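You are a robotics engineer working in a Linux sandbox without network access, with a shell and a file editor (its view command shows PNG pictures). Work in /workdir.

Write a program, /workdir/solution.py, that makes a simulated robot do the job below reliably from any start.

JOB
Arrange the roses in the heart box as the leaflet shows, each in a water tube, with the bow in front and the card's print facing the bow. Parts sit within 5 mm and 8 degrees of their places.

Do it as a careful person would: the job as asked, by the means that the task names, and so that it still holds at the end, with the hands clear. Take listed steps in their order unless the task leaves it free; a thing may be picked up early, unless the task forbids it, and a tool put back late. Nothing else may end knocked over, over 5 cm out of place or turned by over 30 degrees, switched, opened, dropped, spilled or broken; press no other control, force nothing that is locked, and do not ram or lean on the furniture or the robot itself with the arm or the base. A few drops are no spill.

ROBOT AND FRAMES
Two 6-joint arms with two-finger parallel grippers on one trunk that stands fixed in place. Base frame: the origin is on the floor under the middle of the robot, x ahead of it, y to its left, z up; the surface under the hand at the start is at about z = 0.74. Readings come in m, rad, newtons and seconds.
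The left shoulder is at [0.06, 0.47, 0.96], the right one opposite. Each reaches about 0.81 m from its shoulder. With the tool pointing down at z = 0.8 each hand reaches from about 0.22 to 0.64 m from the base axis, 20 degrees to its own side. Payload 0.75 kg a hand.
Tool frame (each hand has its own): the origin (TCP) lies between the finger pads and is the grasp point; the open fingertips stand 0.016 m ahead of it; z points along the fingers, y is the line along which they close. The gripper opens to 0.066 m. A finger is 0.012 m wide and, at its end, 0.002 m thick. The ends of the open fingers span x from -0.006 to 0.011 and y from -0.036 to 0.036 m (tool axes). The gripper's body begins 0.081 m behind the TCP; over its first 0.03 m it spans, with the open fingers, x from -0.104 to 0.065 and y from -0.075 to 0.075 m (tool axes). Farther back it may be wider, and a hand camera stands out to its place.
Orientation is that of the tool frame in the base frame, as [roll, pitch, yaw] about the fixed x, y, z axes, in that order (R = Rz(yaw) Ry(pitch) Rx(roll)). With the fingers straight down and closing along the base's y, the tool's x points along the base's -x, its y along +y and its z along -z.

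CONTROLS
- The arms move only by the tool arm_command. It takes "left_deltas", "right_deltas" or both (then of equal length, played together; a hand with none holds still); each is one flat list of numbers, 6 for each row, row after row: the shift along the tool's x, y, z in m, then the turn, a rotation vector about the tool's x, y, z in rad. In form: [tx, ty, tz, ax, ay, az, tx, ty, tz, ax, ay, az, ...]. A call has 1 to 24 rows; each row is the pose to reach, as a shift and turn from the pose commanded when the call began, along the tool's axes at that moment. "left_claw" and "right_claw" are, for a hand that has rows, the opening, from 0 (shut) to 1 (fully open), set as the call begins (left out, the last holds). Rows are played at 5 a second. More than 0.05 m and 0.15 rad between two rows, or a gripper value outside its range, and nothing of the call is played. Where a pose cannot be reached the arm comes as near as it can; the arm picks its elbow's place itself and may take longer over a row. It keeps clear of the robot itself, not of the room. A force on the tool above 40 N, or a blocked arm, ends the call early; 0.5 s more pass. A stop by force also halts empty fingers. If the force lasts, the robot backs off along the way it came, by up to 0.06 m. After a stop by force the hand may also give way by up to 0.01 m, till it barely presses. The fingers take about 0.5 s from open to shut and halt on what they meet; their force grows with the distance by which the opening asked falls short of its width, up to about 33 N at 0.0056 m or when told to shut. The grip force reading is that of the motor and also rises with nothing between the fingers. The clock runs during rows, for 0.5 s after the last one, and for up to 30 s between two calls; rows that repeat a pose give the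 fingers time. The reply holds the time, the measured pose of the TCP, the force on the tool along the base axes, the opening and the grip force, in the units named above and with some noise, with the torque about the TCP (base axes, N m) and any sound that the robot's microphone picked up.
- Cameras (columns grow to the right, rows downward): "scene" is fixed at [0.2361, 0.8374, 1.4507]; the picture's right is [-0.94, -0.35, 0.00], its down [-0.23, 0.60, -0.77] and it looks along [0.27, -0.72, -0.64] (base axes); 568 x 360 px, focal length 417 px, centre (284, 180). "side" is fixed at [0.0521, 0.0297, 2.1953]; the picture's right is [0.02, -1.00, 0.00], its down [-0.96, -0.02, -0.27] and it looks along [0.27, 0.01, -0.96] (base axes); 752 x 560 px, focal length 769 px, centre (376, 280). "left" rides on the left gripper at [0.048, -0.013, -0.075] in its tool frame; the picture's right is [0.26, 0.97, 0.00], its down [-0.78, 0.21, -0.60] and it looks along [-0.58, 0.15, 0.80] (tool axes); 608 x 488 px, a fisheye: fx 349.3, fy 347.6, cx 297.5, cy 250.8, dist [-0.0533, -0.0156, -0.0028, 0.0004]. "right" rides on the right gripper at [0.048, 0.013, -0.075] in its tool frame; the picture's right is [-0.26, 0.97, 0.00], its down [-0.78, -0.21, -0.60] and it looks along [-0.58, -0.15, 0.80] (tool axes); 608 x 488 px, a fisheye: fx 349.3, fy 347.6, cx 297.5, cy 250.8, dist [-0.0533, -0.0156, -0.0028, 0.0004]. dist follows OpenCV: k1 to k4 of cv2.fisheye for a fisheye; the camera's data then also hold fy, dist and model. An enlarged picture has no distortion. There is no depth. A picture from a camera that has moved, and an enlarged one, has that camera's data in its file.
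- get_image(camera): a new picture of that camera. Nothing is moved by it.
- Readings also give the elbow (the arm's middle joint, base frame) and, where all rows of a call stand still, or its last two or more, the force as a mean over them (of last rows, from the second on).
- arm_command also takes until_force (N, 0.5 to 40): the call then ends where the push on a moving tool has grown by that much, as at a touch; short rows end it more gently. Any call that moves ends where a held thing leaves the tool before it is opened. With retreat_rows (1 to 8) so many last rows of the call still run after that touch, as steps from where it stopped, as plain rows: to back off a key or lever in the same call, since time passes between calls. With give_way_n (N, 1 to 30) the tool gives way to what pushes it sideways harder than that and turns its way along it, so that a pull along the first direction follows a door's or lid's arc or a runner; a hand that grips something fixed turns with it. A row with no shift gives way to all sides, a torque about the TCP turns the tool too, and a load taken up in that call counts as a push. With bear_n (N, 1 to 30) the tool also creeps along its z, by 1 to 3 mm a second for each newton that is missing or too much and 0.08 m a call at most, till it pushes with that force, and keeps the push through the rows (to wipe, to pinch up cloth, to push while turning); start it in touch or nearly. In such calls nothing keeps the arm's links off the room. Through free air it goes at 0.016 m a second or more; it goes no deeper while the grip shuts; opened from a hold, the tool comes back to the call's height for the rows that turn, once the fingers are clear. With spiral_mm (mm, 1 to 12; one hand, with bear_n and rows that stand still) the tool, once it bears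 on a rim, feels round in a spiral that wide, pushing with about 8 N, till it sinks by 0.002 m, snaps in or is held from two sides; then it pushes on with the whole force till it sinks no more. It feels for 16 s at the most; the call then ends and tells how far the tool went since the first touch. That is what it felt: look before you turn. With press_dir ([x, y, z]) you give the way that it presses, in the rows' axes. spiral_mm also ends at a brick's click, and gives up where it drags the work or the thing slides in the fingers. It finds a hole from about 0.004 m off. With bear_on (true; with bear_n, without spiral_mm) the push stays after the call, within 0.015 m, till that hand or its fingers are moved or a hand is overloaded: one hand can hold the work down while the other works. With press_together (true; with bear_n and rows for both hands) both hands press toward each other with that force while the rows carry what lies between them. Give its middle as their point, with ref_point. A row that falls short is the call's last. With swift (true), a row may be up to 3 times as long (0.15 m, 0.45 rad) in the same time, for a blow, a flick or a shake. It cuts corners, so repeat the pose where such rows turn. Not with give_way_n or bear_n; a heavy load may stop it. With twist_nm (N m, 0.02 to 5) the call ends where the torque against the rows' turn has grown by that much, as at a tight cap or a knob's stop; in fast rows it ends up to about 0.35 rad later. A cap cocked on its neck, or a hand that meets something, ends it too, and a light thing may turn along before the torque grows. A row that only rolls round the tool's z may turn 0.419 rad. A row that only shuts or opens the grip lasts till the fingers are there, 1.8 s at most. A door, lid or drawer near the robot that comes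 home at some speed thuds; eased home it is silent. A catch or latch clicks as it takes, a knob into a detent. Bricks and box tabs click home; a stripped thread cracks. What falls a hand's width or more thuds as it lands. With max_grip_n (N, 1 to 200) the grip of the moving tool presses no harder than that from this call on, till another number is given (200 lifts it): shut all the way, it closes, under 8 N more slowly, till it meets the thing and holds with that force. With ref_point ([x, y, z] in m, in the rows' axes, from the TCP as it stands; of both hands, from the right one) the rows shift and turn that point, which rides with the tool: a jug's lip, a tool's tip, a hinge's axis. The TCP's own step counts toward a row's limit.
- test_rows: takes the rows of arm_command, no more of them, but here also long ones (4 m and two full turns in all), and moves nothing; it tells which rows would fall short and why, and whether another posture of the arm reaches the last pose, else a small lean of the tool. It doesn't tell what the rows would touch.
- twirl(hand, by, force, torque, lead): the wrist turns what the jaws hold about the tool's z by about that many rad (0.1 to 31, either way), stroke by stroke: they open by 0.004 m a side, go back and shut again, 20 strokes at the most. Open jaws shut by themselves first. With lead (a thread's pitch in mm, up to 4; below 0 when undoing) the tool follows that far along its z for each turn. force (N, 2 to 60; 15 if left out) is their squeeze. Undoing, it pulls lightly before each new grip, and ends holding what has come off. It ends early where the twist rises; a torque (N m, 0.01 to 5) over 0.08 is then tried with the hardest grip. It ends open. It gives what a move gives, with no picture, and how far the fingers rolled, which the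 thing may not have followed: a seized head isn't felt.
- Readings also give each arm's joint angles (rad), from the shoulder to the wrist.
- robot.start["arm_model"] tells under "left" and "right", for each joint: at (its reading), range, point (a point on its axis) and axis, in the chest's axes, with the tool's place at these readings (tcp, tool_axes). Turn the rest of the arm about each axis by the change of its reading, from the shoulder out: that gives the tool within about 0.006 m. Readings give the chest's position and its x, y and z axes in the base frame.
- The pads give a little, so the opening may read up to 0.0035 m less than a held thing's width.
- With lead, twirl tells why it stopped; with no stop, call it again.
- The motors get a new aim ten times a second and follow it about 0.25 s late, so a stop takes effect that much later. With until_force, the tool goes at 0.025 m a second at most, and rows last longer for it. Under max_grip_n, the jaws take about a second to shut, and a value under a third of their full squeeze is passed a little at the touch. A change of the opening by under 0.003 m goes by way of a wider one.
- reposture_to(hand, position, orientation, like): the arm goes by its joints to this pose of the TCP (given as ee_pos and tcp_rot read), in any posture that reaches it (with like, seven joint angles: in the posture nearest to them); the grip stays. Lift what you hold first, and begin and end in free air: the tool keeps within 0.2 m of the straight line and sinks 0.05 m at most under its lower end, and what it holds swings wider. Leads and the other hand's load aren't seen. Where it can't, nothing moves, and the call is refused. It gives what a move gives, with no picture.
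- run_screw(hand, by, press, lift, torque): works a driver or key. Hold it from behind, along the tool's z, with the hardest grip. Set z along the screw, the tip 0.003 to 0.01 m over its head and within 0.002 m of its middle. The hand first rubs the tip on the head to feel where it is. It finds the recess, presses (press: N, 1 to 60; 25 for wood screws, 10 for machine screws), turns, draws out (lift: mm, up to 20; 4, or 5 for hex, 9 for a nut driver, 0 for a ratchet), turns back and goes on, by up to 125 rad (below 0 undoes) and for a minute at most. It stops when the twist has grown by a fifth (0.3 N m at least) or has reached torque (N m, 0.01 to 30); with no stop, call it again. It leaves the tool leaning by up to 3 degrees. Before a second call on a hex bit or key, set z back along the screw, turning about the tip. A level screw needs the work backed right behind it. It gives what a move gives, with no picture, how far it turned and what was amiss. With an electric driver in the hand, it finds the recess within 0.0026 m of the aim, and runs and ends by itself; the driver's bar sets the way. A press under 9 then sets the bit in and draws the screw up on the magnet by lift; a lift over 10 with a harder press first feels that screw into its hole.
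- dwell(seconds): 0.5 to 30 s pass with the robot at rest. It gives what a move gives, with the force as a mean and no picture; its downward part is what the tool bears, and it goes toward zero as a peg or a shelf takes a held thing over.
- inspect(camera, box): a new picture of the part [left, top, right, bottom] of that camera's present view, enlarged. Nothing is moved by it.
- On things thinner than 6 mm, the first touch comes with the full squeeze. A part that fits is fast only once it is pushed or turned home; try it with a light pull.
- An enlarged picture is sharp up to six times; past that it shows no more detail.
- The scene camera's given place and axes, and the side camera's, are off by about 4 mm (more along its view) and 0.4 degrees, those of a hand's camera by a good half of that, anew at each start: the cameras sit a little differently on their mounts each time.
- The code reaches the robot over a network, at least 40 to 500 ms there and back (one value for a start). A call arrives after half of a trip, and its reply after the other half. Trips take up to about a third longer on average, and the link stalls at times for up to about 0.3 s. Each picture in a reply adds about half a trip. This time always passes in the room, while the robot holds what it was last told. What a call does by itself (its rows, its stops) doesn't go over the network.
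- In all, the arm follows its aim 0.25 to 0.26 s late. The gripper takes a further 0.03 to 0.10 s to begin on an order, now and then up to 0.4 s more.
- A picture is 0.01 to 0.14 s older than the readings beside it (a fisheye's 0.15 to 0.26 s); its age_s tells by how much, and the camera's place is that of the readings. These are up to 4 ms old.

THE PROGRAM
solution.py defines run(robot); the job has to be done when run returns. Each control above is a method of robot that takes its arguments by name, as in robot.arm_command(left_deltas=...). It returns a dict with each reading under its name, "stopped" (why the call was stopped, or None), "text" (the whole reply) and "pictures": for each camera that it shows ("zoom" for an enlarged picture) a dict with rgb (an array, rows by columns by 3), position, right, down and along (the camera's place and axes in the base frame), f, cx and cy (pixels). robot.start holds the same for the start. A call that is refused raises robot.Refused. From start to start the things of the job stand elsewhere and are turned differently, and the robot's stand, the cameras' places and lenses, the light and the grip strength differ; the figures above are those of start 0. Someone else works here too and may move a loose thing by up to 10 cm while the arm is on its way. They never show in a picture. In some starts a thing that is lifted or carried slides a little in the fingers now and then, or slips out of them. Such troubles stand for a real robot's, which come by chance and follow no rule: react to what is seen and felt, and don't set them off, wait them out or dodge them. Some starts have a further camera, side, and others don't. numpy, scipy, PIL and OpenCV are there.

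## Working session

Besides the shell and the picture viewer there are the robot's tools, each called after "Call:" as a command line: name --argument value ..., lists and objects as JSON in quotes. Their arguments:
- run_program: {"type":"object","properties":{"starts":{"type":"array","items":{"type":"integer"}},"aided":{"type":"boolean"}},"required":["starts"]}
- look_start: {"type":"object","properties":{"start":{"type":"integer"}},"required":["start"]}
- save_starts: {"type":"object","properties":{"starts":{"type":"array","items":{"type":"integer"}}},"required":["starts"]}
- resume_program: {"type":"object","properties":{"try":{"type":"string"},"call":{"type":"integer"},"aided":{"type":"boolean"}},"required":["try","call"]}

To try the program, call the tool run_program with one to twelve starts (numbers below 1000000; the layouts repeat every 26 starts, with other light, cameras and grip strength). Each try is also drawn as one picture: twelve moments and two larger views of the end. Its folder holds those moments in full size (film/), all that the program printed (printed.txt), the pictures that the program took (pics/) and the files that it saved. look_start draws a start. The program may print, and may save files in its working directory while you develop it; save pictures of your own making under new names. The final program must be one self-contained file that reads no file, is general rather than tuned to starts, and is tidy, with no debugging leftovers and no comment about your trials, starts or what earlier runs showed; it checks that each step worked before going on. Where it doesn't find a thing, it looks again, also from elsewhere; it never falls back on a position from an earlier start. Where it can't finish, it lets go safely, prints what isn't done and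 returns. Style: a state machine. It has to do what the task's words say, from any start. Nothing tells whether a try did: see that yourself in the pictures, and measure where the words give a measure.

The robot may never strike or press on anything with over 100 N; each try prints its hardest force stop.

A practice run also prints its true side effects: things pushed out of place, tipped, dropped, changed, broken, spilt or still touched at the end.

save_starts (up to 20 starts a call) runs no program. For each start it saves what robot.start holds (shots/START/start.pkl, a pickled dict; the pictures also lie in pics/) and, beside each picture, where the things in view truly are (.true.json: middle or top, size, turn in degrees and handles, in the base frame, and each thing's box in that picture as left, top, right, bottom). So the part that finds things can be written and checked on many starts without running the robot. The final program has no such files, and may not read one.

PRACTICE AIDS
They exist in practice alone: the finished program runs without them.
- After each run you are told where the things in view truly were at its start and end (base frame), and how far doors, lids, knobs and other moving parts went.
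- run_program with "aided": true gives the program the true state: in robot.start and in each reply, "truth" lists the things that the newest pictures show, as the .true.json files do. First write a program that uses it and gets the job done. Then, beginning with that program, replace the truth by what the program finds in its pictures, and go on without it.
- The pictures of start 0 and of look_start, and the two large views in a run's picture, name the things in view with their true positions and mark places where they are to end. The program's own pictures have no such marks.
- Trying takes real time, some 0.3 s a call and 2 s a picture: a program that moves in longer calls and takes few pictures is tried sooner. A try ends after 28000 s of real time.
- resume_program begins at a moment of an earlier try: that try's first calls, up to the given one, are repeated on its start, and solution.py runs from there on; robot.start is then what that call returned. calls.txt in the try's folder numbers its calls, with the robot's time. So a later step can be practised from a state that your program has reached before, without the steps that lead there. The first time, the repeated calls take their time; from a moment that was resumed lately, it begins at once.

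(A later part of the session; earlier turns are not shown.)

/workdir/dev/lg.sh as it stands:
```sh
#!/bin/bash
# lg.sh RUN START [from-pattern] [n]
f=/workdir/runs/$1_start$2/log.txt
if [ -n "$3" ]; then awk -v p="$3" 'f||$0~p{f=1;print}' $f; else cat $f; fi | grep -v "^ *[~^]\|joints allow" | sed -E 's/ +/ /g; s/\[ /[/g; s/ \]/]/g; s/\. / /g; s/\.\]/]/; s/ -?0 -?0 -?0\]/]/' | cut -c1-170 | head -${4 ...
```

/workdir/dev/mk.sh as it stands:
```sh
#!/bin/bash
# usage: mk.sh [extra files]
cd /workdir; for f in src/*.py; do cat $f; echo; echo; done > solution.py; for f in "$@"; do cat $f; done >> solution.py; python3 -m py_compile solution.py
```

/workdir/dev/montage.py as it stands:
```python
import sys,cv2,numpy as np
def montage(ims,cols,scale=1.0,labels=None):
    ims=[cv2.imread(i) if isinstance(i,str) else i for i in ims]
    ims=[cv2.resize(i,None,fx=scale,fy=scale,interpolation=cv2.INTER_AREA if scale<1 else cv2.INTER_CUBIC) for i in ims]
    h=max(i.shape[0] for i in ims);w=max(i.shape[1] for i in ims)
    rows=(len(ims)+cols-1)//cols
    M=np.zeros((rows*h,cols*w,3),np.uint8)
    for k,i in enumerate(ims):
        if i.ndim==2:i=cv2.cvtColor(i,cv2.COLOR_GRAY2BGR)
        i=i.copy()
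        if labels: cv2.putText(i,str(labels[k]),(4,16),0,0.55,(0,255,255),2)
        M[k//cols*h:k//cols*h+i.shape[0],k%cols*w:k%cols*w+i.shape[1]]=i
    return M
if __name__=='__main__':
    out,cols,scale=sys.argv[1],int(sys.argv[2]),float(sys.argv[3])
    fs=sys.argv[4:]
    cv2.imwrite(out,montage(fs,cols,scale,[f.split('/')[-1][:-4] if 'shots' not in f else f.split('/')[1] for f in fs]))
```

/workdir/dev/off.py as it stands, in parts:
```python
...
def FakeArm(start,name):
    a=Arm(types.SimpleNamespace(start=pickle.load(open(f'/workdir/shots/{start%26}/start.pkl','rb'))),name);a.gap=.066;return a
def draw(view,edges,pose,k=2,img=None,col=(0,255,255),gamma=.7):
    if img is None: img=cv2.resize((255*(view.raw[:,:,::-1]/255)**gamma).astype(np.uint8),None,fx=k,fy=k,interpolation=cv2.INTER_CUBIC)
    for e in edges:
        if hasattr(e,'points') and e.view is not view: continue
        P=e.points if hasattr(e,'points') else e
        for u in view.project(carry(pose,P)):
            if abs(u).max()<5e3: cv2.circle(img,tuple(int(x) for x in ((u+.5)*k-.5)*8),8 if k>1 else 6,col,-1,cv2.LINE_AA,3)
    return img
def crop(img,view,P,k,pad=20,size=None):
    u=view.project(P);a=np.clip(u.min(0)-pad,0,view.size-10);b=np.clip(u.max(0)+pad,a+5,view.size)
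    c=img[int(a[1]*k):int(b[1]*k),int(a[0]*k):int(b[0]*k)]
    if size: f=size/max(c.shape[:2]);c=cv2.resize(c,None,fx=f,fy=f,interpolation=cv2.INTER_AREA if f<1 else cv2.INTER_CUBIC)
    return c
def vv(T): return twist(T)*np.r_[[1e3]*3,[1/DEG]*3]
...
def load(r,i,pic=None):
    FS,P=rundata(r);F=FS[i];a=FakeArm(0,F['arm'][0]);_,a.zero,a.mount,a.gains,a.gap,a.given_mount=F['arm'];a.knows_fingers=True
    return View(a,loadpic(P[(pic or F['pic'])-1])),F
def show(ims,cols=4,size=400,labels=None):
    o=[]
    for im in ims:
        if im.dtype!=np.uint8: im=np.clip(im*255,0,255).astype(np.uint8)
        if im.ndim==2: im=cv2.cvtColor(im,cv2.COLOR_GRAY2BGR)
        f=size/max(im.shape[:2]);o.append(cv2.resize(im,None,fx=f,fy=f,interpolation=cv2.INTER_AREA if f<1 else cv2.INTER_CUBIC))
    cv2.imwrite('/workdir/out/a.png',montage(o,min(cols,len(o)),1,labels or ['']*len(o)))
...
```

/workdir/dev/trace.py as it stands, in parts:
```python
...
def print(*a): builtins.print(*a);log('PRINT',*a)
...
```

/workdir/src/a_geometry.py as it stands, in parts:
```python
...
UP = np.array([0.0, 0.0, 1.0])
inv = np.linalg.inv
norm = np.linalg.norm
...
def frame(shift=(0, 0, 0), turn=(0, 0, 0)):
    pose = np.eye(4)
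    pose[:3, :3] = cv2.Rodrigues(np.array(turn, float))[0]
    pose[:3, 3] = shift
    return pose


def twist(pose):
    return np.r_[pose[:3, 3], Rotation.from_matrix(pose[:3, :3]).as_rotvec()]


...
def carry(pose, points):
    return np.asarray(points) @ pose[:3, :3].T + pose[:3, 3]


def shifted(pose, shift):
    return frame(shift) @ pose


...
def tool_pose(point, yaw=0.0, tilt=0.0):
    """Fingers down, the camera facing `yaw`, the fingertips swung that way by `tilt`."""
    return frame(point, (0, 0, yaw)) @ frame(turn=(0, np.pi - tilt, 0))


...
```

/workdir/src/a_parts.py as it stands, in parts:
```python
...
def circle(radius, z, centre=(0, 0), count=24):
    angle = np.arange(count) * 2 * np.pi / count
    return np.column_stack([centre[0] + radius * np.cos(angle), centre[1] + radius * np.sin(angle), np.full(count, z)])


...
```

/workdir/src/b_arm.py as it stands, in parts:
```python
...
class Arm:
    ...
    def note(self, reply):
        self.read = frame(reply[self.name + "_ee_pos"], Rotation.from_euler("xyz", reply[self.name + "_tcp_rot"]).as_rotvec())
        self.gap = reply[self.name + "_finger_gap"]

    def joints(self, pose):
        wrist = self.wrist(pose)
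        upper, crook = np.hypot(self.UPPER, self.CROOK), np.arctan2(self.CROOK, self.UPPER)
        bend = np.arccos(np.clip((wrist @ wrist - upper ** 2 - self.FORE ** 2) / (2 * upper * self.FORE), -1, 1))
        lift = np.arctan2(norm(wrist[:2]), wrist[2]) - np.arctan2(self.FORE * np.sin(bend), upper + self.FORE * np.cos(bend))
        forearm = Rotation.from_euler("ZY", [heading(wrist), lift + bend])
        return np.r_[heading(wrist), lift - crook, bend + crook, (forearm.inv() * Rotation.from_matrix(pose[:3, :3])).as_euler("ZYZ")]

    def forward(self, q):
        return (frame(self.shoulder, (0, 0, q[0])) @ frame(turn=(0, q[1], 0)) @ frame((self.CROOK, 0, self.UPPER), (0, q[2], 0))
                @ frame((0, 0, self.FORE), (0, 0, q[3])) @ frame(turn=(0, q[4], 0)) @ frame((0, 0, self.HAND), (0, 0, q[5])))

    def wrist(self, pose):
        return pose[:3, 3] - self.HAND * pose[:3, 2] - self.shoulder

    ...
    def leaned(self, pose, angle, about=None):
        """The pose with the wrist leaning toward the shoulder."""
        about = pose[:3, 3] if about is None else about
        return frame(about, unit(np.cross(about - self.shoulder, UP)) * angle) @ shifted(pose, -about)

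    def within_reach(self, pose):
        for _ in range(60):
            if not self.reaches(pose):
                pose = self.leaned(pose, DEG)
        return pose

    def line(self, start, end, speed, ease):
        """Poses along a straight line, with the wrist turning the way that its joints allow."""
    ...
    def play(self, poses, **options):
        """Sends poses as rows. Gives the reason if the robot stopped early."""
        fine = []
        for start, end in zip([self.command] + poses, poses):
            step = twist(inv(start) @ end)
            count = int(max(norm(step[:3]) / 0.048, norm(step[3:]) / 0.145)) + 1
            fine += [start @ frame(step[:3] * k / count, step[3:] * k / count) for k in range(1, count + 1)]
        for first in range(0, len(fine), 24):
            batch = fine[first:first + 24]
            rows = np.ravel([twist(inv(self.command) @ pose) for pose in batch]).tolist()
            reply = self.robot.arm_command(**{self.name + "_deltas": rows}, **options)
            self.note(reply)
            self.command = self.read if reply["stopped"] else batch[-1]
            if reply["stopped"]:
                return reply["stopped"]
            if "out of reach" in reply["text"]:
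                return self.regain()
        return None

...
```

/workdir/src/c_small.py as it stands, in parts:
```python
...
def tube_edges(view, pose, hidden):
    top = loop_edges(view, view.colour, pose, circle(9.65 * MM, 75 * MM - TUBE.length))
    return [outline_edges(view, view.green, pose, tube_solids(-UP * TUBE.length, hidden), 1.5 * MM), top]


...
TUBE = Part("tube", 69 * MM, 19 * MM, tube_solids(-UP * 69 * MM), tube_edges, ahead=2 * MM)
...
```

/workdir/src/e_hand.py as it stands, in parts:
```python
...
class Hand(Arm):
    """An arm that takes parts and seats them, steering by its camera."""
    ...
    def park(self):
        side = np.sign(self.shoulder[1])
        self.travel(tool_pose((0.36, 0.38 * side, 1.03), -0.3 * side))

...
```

```bash
cd /workdir; dev/lg.sh 014 2 "STATE take_tube" 70; echo ======; dev/lg.sh 014 8 "STATE take_tube" 36
```

```text
STATE take_tube t=111 call 75 cpu 10
 fit#54 examine sup 0.86 n 125 [1 0.2 0.1]
 settle [0.6 0.3 0.6 -0.1 -0.2 0.4]
 grip 16.2
 move left take [1.2 1 -0.8 0.2 0.1 -0] gap 16.2
STATE set_tube t=122 call 83 cpu 10
 fit#55 sight sup 0.68 n 98 [-7.5 -0.9 7 -0.9 -3.7 -0.1]
 fit#56 sight sup 0.92 n 38 [-0.1 -0.5 0]
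 fit#57 sight sup 0.92 n 98 [-3.3 -0.7 3.3 0.3 -2.6 0]
 fit#58 sight sup 1.00 n 27 [0.3 0.1 0]
 move left g [-0.7 1.1 -5.7 0.4 0.3 0.2] gap 16.2
 move left g [-1 0.2 -4.1 -0.2 0.8 -0.2] gap 16.2
 settle [-0.4 0.5 -3.3 0.1 -0 0.2]
 move left bring [-0.7 -0.8 7.2 -0.4 -0.3 -0.2] gap 16.2
 fit#59 sight sup 0.79 n 99 [-2.1 -0.4 1.3 0.8 -2.4 0]
 fit#60 sight sup 0.67 n 15 [8.4 3.3 0]
 move left bring [-0.4 -2.3 3.4 -0.6 -0 -0.2] gap 16.2
 fit#61 sight sup 0.80 n 97 [0.7 -0 -1.1 0.3 2.5 -0]
 fit#62 sight sup 0.11 n 27 [3.7 -8 0]
 TROUBLE the place for the tube is not where it was
STATE set_tube t=138 call 98 cpu 11
 move left travel [1.3 -0.5 5.6 -0.3 -0.3 0.1] gap 16.2
 fit#63 sight sup 0.89 n 98 [-1.7 0.2 1.4 -0.9 -2.2 -0]
 fit#64 sight sup 1.00 n 21 [11.6 -0.1 0]
 fit#65 sight sup 0.94 n 98 [0.7 0.2 -1.3 -0.2 0.3 0]
 fit#66 sight sup 0.93 n 30 [-0.2 -0.1 0]
 settle [-0.2 -0.7 -0.3 -0.2 -0 -0.1]
 move left bring [3.1 -2.6 8.3 -0.7 -0.9 -0.1] gap 16.2
 move left bring [-0.5 -0.7 -7.2 0.2 0.6 -0.2] gap 16.2
 fit#67 sight sup 0.82 n 96 [-2 -0.2 1.6 1.1 -1.4 0.1]
 fit#68 sight sup 0.56 n 19 [3.9 4.5 0]
 fit#69 sight sup 0.91 n 98 [1.7 0.2 -1.3 -0.1 1.8 -0]
 fit#70 sight sup 0.73 n 16 [6.2 4.5 0]
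 fit#71 sight sup 0.79 n 99 [-0.8 0.1 0.7 -0.3 -1 -0]
 fit#72 sight sup 0.60 n 16 [9.8 2.4 0]
 fit#73 sight sup 0.89 n 96 [0.1 -0 0.1 0.2 -1.1 0]
 fit#74 sight sup 0.53 n 19 [6.5 4.5 0]
 TROUBLE the place for the tube is not where it was
STATE set_tube t=153 call 113 cpu 12
 move left travel [4.5 -2.1 16.1 -1.4 -1.7 0.6] gap 16.2
 fit#75 sight sup 0.70 n 82 [-2.4 -0.7 2.7 1.8 -11 0.1]
 fit#76 sight sup 0.08 n 40 [3.1 5.6 0]
 TROUBLE the place for the tube is not where it was
STATE set_tube t=156 call 115 cpu 12
 move left travel [6 1.9 14.8 -1 -1.4 0.4] gap 16.5
 fit#77 sight sup 0.73 n 85 [-1.2 -0.7 3.3 0.5 -0.3 -0]
 fit#78 sight sup 0.09 n 40 [-3.8 -10.5 0]
 TROUBLE the place for the tube is not where it was
STATE set_tube t=160 call 117 cpu 12
 move left travel [6.4 -1.9 13.8 -1 -1.5 0.4] gap 17.1
 fit#79 sight sup 0.68 n 71 [-0.8 -0.7 6.1 1.1 -3.8 0]
 fit#80 sight sup 0.14 n 40 [-0.1 -7.3 0]
 TROUBLE the place for the tube is not where it was
STATE set_tube t=163 call 119 cpu 13
 move left travel [6.8 -1.6 9.9 -1 -1.6 1] gap 16.2
 fit#81 sight sup 0.65 n 32 [-1.6 -0.5 2.6 0.3 -14.2 0]
 fit#82 sight sup 0.12 n 40 [-7.7 0.7 0]
 TROUBLE the place for the tube is not where it was
END t=166
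======
STATE take_tube t=124 call 83 cpu 11
 fit#53 examine sup 0.88 n 126 [0.5 -1 0.4]
 settle [1 0.6 0.2 0.3 -0.5 0.1]
 grip 18.1
 move left take [0.6 0.4 1.4 0.4 -0.3 -0.1] gap 18.1
STATE set_tube t=134 call 88 cpu 11
 fit#54 sight sup 0.87 n 106 [-4.9 -0.5 3.6 -0.4 -2.4 0]
 fit#55 sight sup 0.85 n 33 [-0.2 -0.1 0]
 settle [1.8 0.2 1.7 0 -0.3 0.1]
 move left bring [-0.3 -0.4 0.9 0.1 0.2 0.3] gap 17.8
 move left bring [2.6 -1 8.2 -0.3 -0.6 0.1] gap 17.8
 move left let_go [-1.3 0.2 -7.7 0.3 0.6 -0.4] gap 28.8
 fit#56 examine sup 0.91 n 97 [-1.3 -0.4 4.3]
STATE take_tube t=151 call 101 cpu 11
 fit#57 examine sup 0.86 n 126 [0.1 -0.8 0.3]
 settle [0.5 0.4 0 0.4 -0.2 -0.4]
 grip 18.1
 move left take [0.9 0.1 2.1 -0.2 -0.7 0.1] gap 18.1
STATE set_tube t=160 call 106 cpu 11
 fit#58 sight sup 0.89 n 107 [-5.3 -0.6 3.8 -0.7 -2.6 -0]
 fit#59 sight sup 0.88 n 32 [0.4 -0.1 0]
 settle [0.5 0.5 -0.2 -0.1 -0.2 0.2]
 move left bring [-0.7 -0.7 0.6 0.1 0.5 -0.1] gap 18.1
 move left bring [-0.7 -1.1 2.7 -0.4 0.4 -0] gap 18.1
 fit#60 examine sup 0.88 n 98 [-0.5 -1.2 3.7]
STATE take_tube t=178 call 119 cpu 12
 fit#61 examine sup 0.87 n 124 [-0 -1.1 0.3]
 settle [-0.8 1.4 -2.1 0.3 0.3 -0.1]
 grip 17.6
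 move left take [-0 1.8 1.2 0.1 -0.2 -0.2] gap 17.6
STATE set_tube t=192 call 129 cpu 12
 fit#62 sight sup 0.88 n 105 [-5.3 -0.9 3.5 -0.8 -2.3 -0.1]
 fit#63 sight sup 0.97 n 30 [0.4 -0.3 0]
 fit#64 sight sup 0.95 n 103 [-1.8 -0.6 1.8 0.4 -1.5 0]
 fit#65 sight sup 0.97 n 29 [-0.1 -0.3 0]
 settle [-2 0.7 -1 0.3 0.3 -0.3]
```

View /workdir/runs/014_start8/film.png

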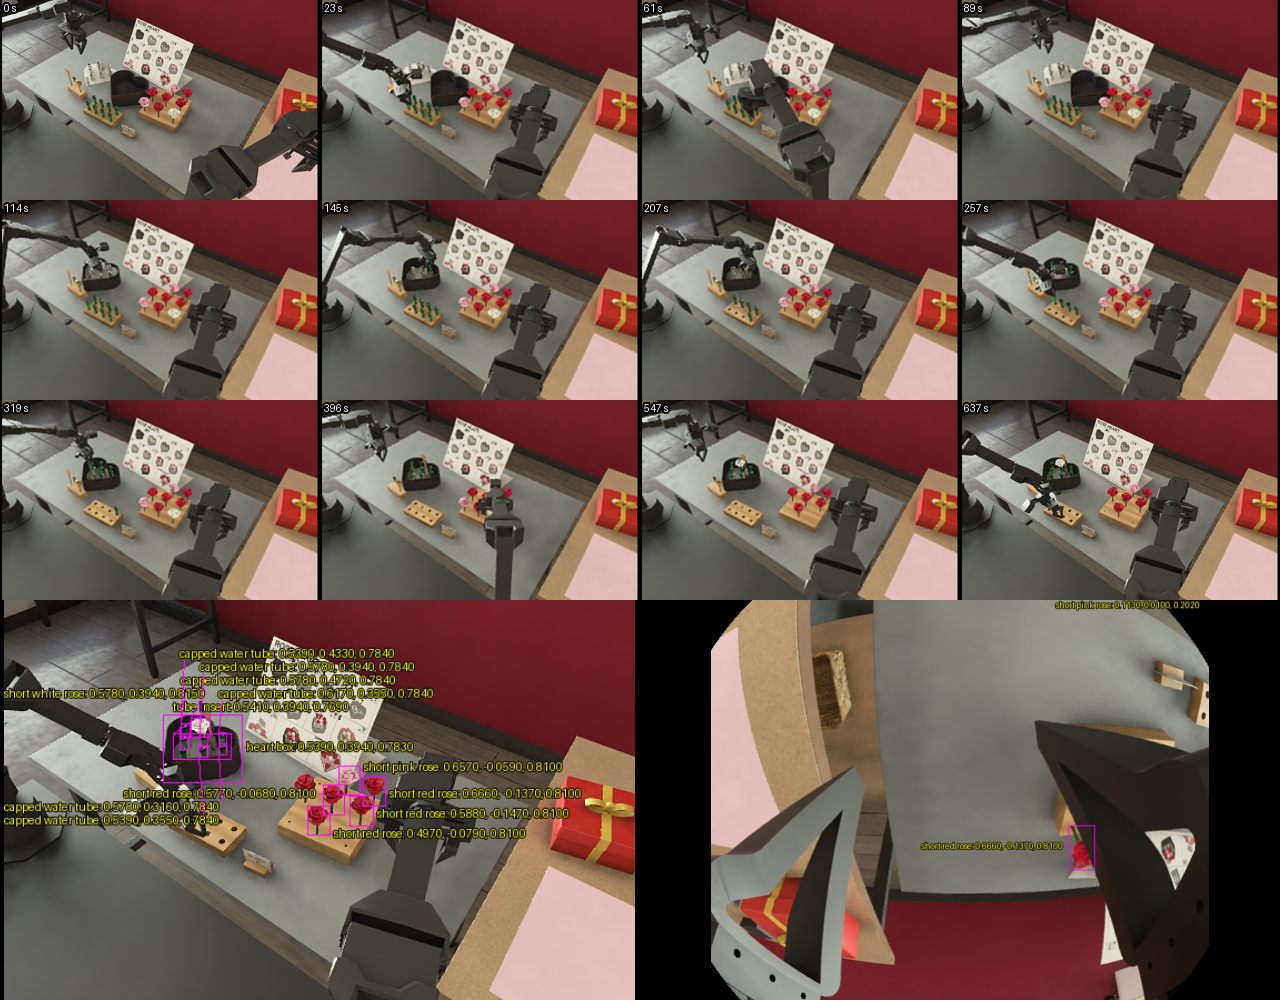

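```bash
cd /workdir; cat > dev/t29.py <<'E'
exec(open('/workdir/dev/off.py').read())
ims=[];L=[]
for r,i in (('014_8',53),('014_8',54),('014_8',56),('014_2',54),('014_2',55),('014_0',56)):
    v,F=load(r,i);h={'examine':.02}.get(F['who'],0)
    im=draw(v,tube_edges(v,F['guess'],h),F['guess'],2)
    ims.append(crop(im,v,carry(F['guess'],np.vstack(TUBE.body)),2,60));L.append('%s %d %s'%(r,i,F['who']))
    print(r,i,vv(inv(v.tool)@F['guess']),v.size,v.focal)
show(ims,3,560,L)
E
python3 dev/t29.py
```

```text
014_8 53 [  12.53   -1.82   35.16   -0.03 -164.97   -0.87] [608 608] [803.3 803.3]
014_8 54 [   3.8    -0.2     1.65   -0.01 -164.65   -0.74] [608 608] [737.2 737.2]
014_8 56 [  20.64   -0.96   43.41   -0.36 -167.03   -1.36] [608 608] [898.9 898.9]
014_2 54 [  12.81   -1.39   36.67    0.18 -164.85   -0.64] [608 608] [809.1 809.1]
014_2 55 [   0.99   -0.05    1.47    0.8  -165.22    0.27] [608 608] [737.6 737.6]
014_0 56 [  22.51   -1.21   91.37    0.17 -165.84    0.68] [608 608] [738. 738.]
```

View /workdir/out/a.png

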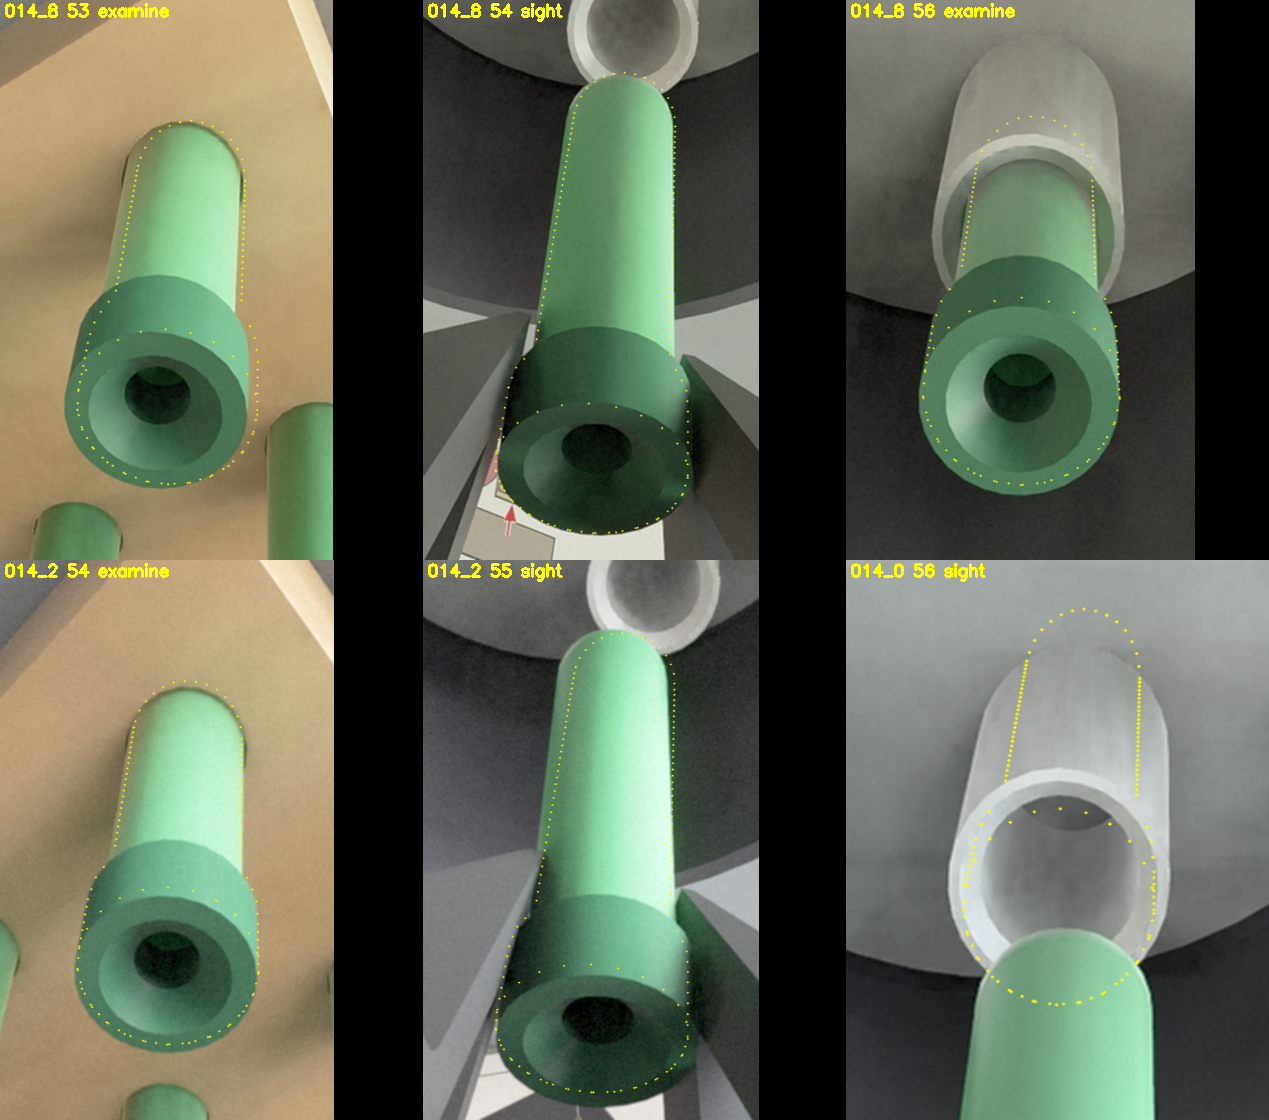

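```bash
cd /workdir; cat > dev/plot.py <<'E'
import numpy as np,cv2
def scatter(series,title='',W=420,H=300,xl=None,yl=None):
    im=np.full((H,W,3),255,np.uint8);X=np.concatenate([s[0] for s in series]);Y=np.concatenate([s[1] for s in series])
    xl=xl or (X.min(),X.max());yl=yl or (Y.min(),Y.max())
    f=lambda x,y:(int(40+(x-xl[0])/(xl[1]-xl[0]+1e-9)*(W-50)),int(H-20-(y-yl[0])/(yl[1]-yl[0]+1e-9)*(H-40)))
    for k in range(5):
        x=xl[0]+k/4*(xl[1]-xl[0]);y=yl[0]+k/4*(yl[1]-yl[0])
        cv2.line(im,f(x,yl[0]),f(x,yl[1]),(225,)*3);cv2.line(im,f(xl[0],y),f(xl[1],y),(225,)*3)
        cv2.putText(im,'%.3g'%x,(f(x,0)[0]-15,H-5),0,.35,0);cv2.putText(im,'%.3g'%y,(2,f(xl[0],y)[1]+3),0,.35,0)
    for s,c in zip(series,[(200,0,0),(0,0,220),(0,160,0),(0,140,255),(200,0,200),(0,0,0)]*9):
        for x,y in zip(*s[:2]): cv2.circle(im,f(x,y),2,c,-1)
    cv2.putText(im,title,(45,12),0,.42,0);return im
E
cat > dev/t30.py <<'E'
exec(open('/workdir/dev/off.py').read())
from plot import scatter
ims=[]
for s,h in ((8,'left'),(0,'left'),(8,'right')):
    J=[j for j in pickle.load(open(f'runs/014_start{s}/joints.pkl','rb')) if j[0]==h]
    a=FakeArm(s,h)
    C=np.array([j[2][-1] for j in J]);R=np.array([j[3] for j in J]);ok=np.array([j[5] is True and not j[6] for j in J])
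    prev=np.array([j[2][-2] if len(j[2])>1 else C[i-1] for i,j in enumerate(J)]);d=C-prev;moved=np.abs(R-np.roll(R,1,0))>1.5e-3
    rad=np.array([norm(a.wrist(a.forward(q))[:2]) for q in R]);fore=np.sin(R[:,1]+R[:,2])
    for k,x in ((0,rad),(1,rad),(2,fore),(4,R[:,1]+R[:,2]+R[:,4])):
        m=ok&moved[:,k]
        ims.append(scatter([(x[m&(d[:,k]>0)],1e3*(C-R)[m&(d[:,k]>0),k]),(x[m&(d[:,k]<0)],1e3*(C-R)[m&(d[:,k]<0),k]),(x[ok&~m],1e3*(C-R)[ok&~m,k])],f'{s} {h} j{k}',350,280,yl=(-30,20)))
cv2.imwrite('out/a.png',montage(ims,4,1,['']*len(ims)))
E
python3 dev/t30.py
```

```text
(no output)
```

View /workdir/out/a.png

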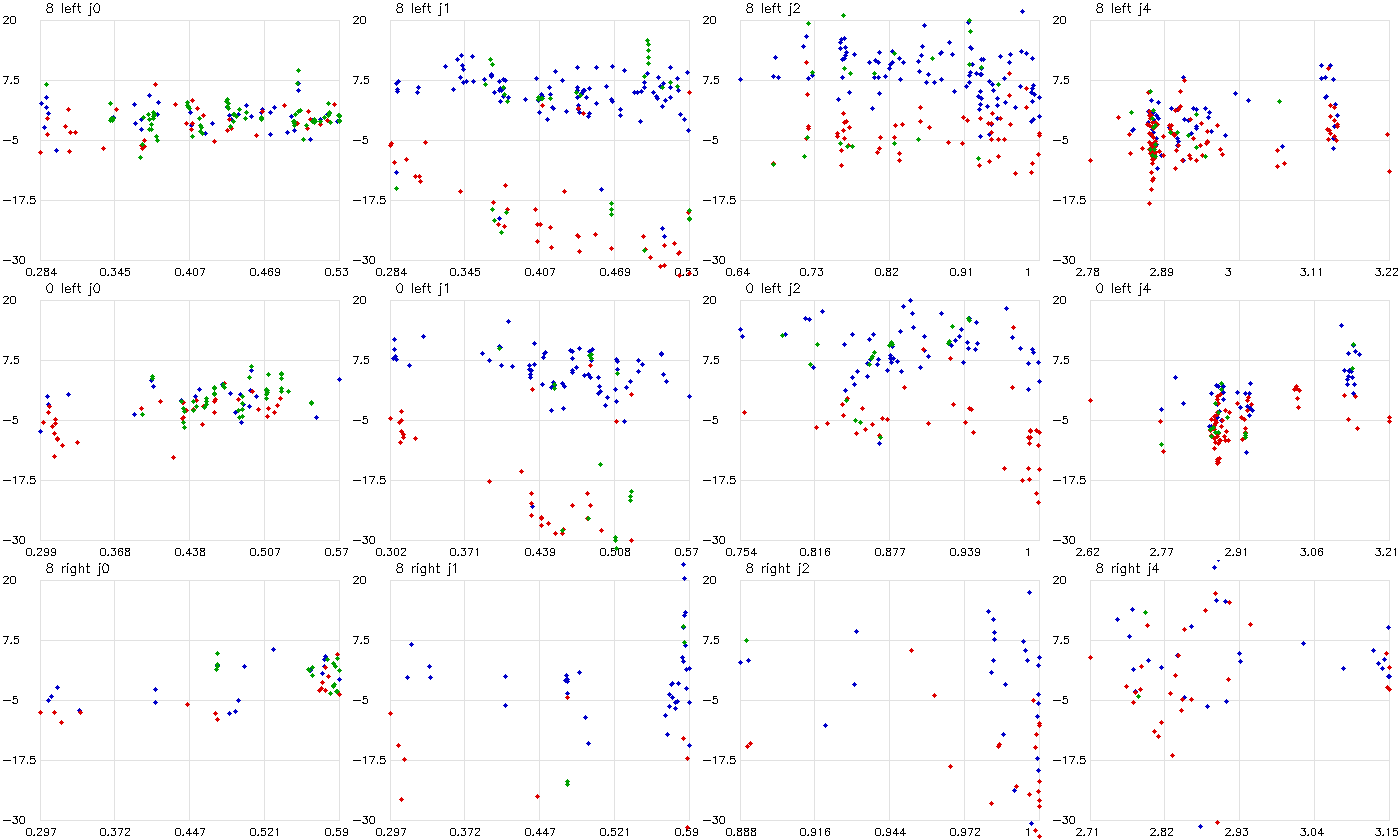

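```bash
cd /workdir; cat > dev/t30.py <<'E'
exec(open('/workdir/dev/off.py').read())
from plot import scatter
ims=[]
for k in range(6):
  for s,h in ((8,'left'),(0,'left')):
    J=[j for j in pickle.load(open(f'runs/014_start{s}/joints.pkl','rb')) if j[0]==h]
    a=FakeArm(s,h)
    C=np.array([j[2][-1] for j in J]);R=np.array([j[3] for j in J]);ok=np.array([j[5] is True and not j[6] for j in J])
    prev=np.array([j[2][-2] if len(j[2])>1 else C[i-1] for i,j in enumerate(J)]);d=C-prev;moved=np.abs(R-np.roll(R,1,0))>1.5e-3
    x=np.arange(len(J));m=ok&moved[:,k]
    ims.append(scatter([(x[m&(d[:,k]>0)],1e3*(C-R)[m&(d[:,k]>0),k]),(x[m&(d[:,k]<0)],1e3*(C-R)[m&(d[:,k]<0),k]),(x[ok&~m],1e3*(C-R)[ok&~m,k]),(x[~ok],1e3*(C-R)[~ok,k])],f'{s} {h} j{k}',700,190,yl=(-30,20)))
cv2.imwrite('out/a.png',montage(ims,2,1,['']*len(ims)))
E
python3 dev/t30.py; sed -n 84,92p runs/014_start8/calls.txt | cut -c1-400
```

```text
84 127.7 s arm_command
85 127.9 s inspect
86 129.8 s arm_command
87 131.9 s arm_command
88 133.5 s arm_command
89 137.2 s arm_command
90 137.5 s inspect
91 139.2 s arm_command
92 140.1 s arm_command
```

View /workdir/out/a.png

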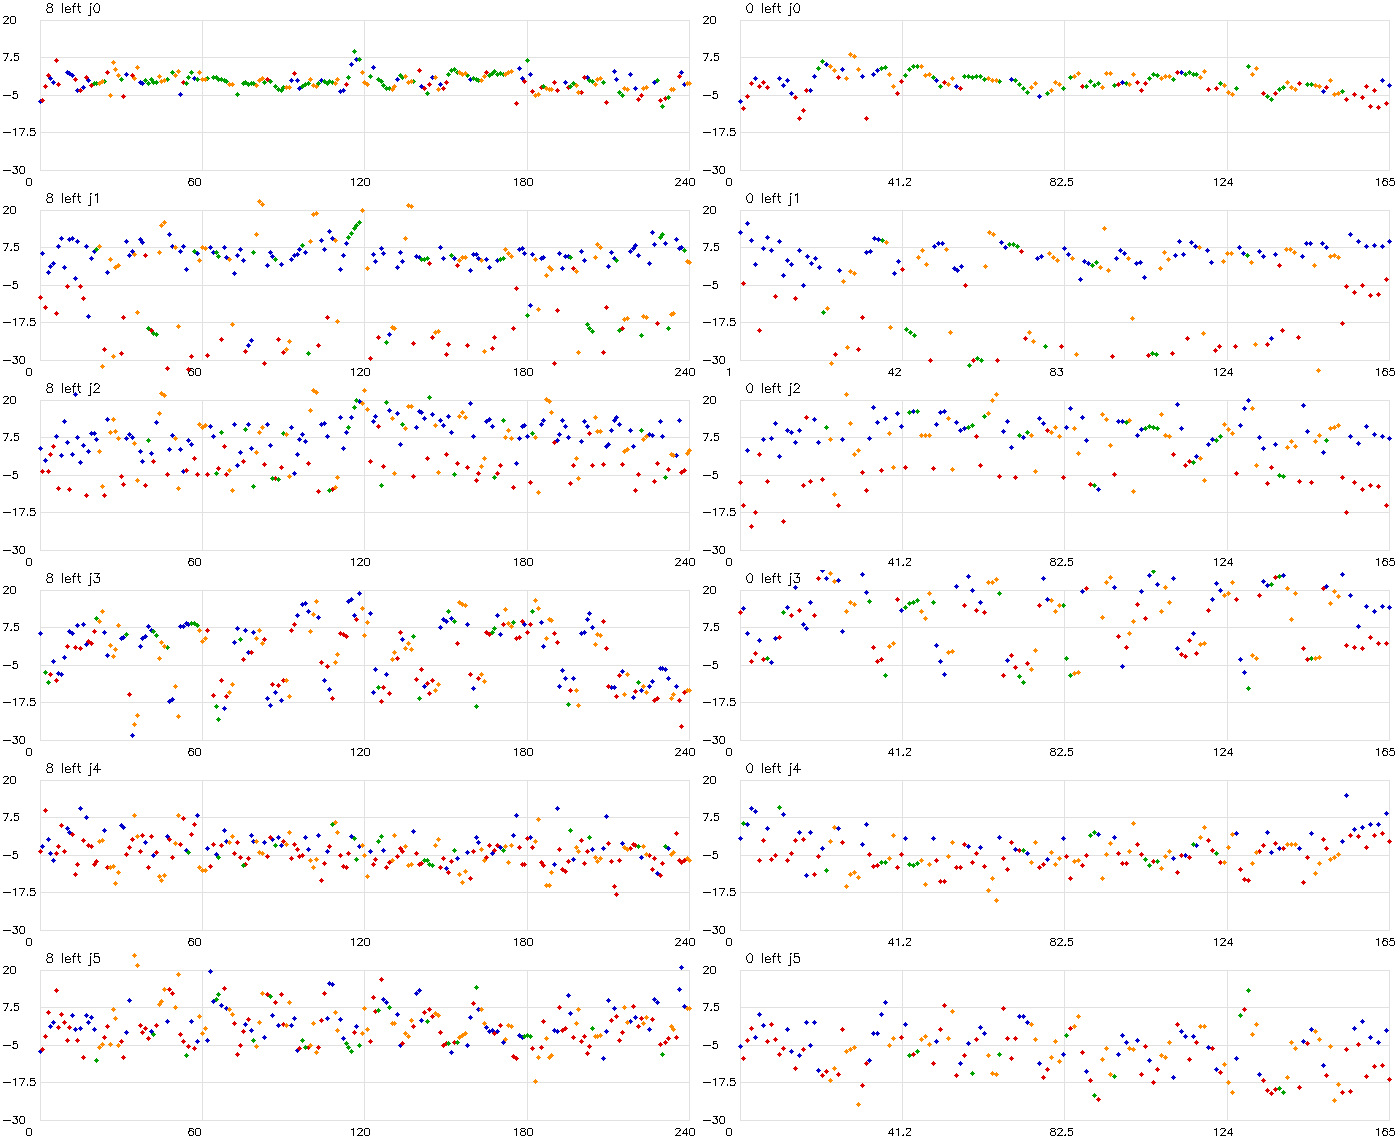

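```bash
cd /workdir; cat > dev/t30.py <<'E'
exec(open('/workdir/dev/off.py').read())
from plot import scatter
ims={}
for s,h in ((8,'left'),(0,'left'),(19,'left'),(8,'right')):
    J=[j for j in pickle.load(open(f'runs/014_start{s}/joints.pkl','rb')) if j[0]==h]
    n=next((i for i,j in enumerate(J) if j[6]),len(J));J=J[:n]
    a=FakeArm(s,h);st=a.read
    C0=[a.forward(j[2][-1]) for j in J];C=np.array([j[2][-1] for j in J]);R=np.array([j[3] for j in J]);ok=np.array([j[5] is True and not j[6] and j[4]!='insert' for j in J])
    prev=np.array([j[2][-2] if len(j[2])>1 else C[i-1] for i,j in enumerate(J)]);d=C-prev;moved=np.abs(R-np.roll(R,1,0))>1.5e-3
    rad=np.array([norm(a.wrist(a.forward(q))[:2]) for q in R]);fore=np.sin(R[:,1]+R[:,2]);X=[rad,rad,fore,R[:,3],R[:,1]+R[:,2]+R[:,4],R[:,5]]
    def lag(w): 
        W=frame(st[:3,3]+w[:3],w[3:])@frame(-st[:3,3]);return np.array([a.joints(W@c) for c in C0])-R
    def res(w,pr=False):
        L=lag(w);o=[]
        for k in range(6):
            m=ok&moved[:,k];sg=np.sign(d[m,k]);A=np.column_stack([sg]+([sg*X[k][m],X[k][m],sg*0+1] if k in(1,2,4) else []))
            c=np.linalg.lstsq(A,L[m,k],rcond=None)[0];o.append(1e3*(L[m,k]-A@c)*[1,.5,.5,.3,.3,.2][k])
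            if pr: print('  ',k,c*1e3,'mad',np.median(abs(L[m,k]-A@c))*1e3)
        return np.r_[np.concatenate(o),w[:3]*1e3/3]
    w=least_squares(res,np.zeros(6),loss='soft_l1',x_scale=1e-3,max_nfev=8).x;print(s,h,n,w*1e3,'start rot',twist(tool_pose((0,0,0))@inv(st))[3:]*1e3);res(w,1)
    L=lag(w)*1e3
    for k in range(6):
        x=X[k];m=ok&moved[:,k]
        ims[k,s,h]=scatter([(x[q],L[q,k]) for q in (m&(d[:,k]>0),m&(d[:,k]<0),ok&~m)],f'{s} {h} j{k}',350,190,yl=(-35,20) if k in(1,2) else (-12,12))
ims=[ims[k] for k in sorted(ims)]
cv2.imwrite('out/a.png',montage(ims,4,1,['']*len(ims)))
E
python3 dev/t30.py
```

```text
8 left 241 [ -0.32   0.42   5.79  -7.01 -14.25   1.73] start rot [ -5.62 -15.99   3.64]
   0 [1.17] mad 1.7262160228477375
   1 [  1.35  24.99 -40.87  -0.78] mad 2.8313607748714453
   2 [ 12.83  -7.46 -15.81  10.15] mad 2.976696044554958
   3 [1.36] mad 2.401107121870031
   4 [-11.85   4.68  12.43 -37.33] mad 2.636151180351983
   5 [1.57] mad 3.086403032368725
0 left 166 [  0.37  -0.44   9.23 -17.69 -12.51  -0.61] start rot [-15.61  -9.97   3.67]
   0 [1.74] mad 1.6059226024163764
   1 [  2.95  18.82 -31.8   -5.5 ] mad 2.2816694114203284
   2 [ -3.41  11.85 -17.62  12.54] mad 2.962173392343883
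   3 [2.16] mad 2.360717924822197
   4 [ -7.04   3.28  16.17 -49.91] mad 2.420734708598226
   5 [2.43] mad 2.9803904001341817
19 left 93 [  0.45   0.42  10.16 -12.97 -18.98   3.03] start rot [-10.63 -11.97   5.66]
   0 [0.54] mad 1.8404268341170593
   1 [ -2.81  29.91  32.29 -27.27] mad 3.5357498423216027
   2 [-14.78  23.06 -22.77  12.26] mad 2.771846836036176
   3 [1.26] mad 9.803404058904071
   4 [ -34.5    12.77   52.11 -159.86] mad 4.034214748648984
   5 [1.95] mad 5.37049132894094
8 right 78 [  1.48  -0.13   7.16  -9.56 -14.91   1.91] start rot [-12.61 -25.99   1.76]
   0 [1.55] mad 1.3718329338375868
   1 [ -4.26  40.42 -82.58  17.98] mad 4.438945510311376
   2 [  7.61   1.49 -37.73  28.25] mad 7.229974711918372
   3 [1.06] mad 1.7346502639452597
   4 [ -4.14   1.3   17.64 -49.89] mad 4.635357440284094
   5 [1.03] mad 3.6310697362630373
```

View /workdir/out/a.png

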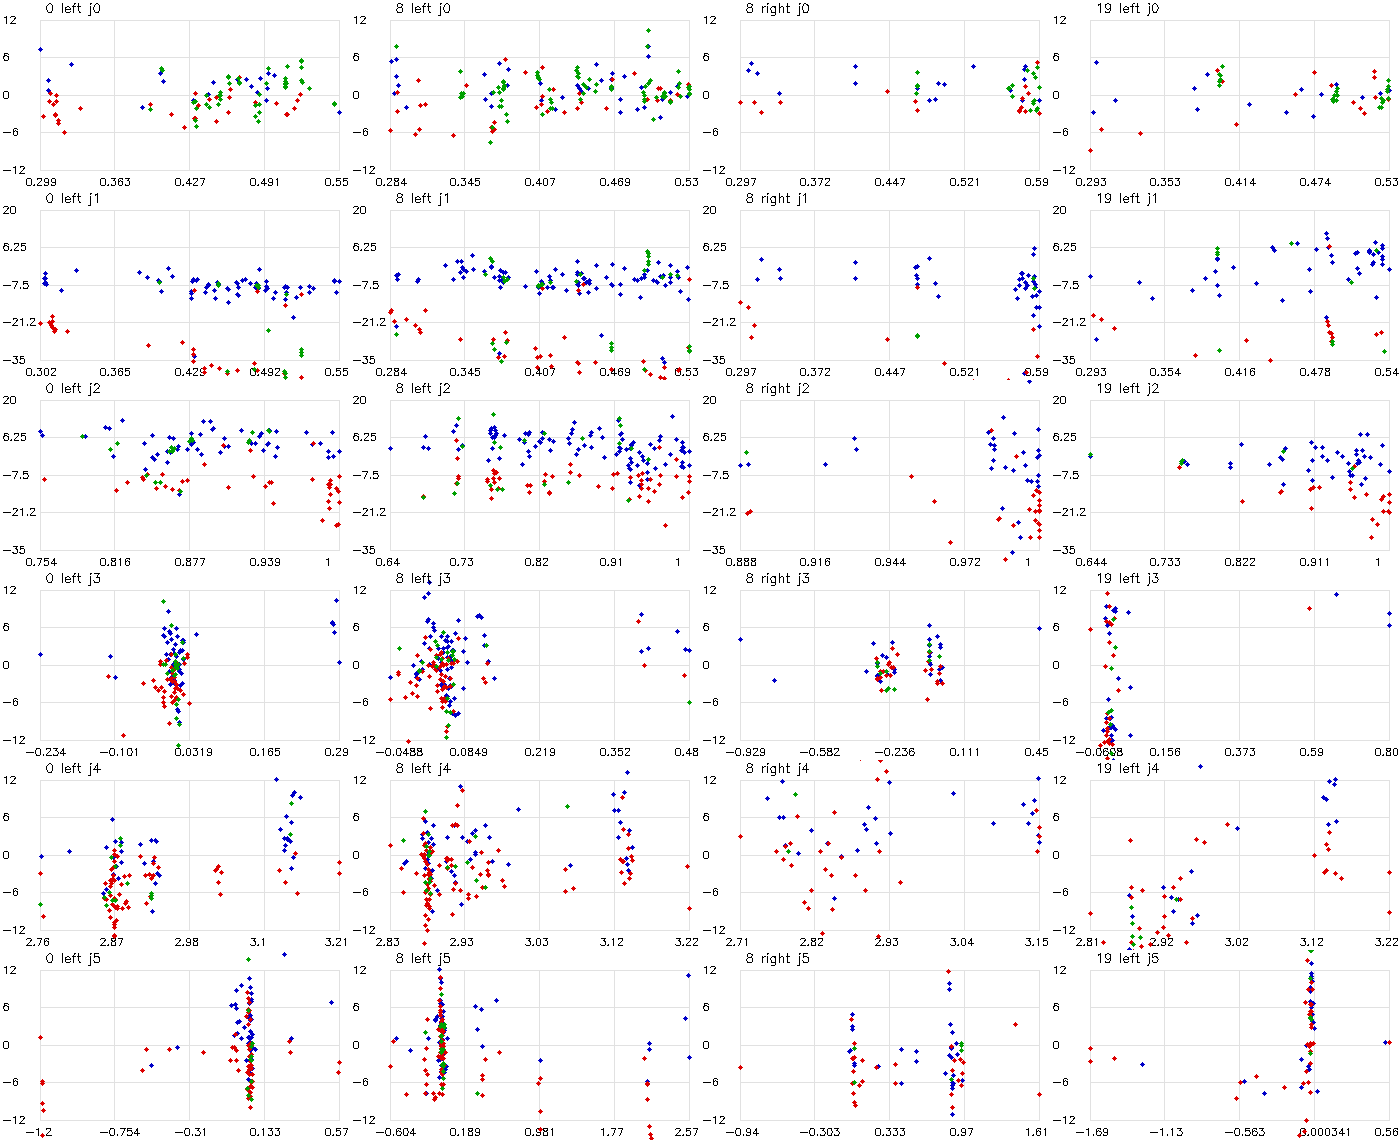

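```bash
cd /workdir
cat > dev/e2.py <<'E'
import pickle
def run(robot):
    rng=np.random.default_rng(1);D=[]
    class R:
        start=robot.start;Refused=robot.Refused
        def __getattr__(s,k):
            def f(**kw):
                s.last=getattr(robot,k)(**kw);return s.last
            return f
    r=R();L,Rr=Hand(r,'left'),Hand(r,'right')
    def rec(a,tag,sg=None): D.append((a.name,tag,a.joints(a.command),a.joints(a.read),np.array(r.last[a.name+'_joint angles']),sg,r.last['time'],r.last['stopped'],'out of reach' in r.last['text']));pickle.dump(D,open('id.pkl','wb'))
    def sync(a,P):
        a.note(r.reposture_to(hand=a.name,position=P[:3,3].tolist(),orientation=Rotation.from_matrix(P[:3,:3]).as_euler('xyz').tolist(),like=np.insert(a.joints(P),2,0).tolist()));a.command=P;rec(a,'sync')
    for a in (L,Rr):
        sync(a,shifted(a.read,UP*.03));print(r.last['time'],[l for l in r.last['text'].split('\n') if not l.startswith(('left','right','chest'))])
        a.play([shifted(a.command,-UP*k*.01) for k in (1,2,3)]);rec(a,'down')
    Rr.park()
    for a in (L,Rr):
        side=np.sign(a.shoulder[1])
        for i in range(26 if a is L else 14):
            b=rng.uniform(-1.0,-.75)*side;rad=rng.uniform(.33,.66)
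            P=a.within_reach(tool_pose(np.r_[a.shoulder[:2]+rad*np.array([np.cos(b),np.sin(b)]),rng.uniform(.96,1.04)],b+rng.uniform(-.5,.5),rng.uniform(0,.4)))
            if norm(a.wrist(P))>.58: P=a.leaned(P,.1)
            q=a.joints(P);sg=rng.choice([-1,1],6)
            amp=np.array([.02,.06,.04,.03,.03,.03])
            a.play(list(a.line(a.command,a.forward(q-sg*amp),.2,False))+[a.forward(q-sg*amp*k) for k in(1,1,.75,.5,.3,.15,.05,0)]);rec(a,'arrive',sg)
            if i%6==0:
                a.play([a.command]*4);rec(a,'wait',sg)
                for k in range(1,9):
                    a.play([a.forward(q-sg*amp*k/8)]);rec(a,'back%d'%k,-sg)
            else:
                a.play([a.forward(q-sg*amp*k) for k in((.3,.6,.85,.95,1) if i%2 else (.5,1))]);rec(a,'arrive' if i%2 else 'fast',-sg)
                if i%3==1:
                    for k in range(1,4): a.play([a.forward(q-sg*(amp+k*.002))]);rec(a,'on%d'%k,-sg)
        a.park()
E
dev/mk.sh dev/e2.py
```

```text
(no output)
```

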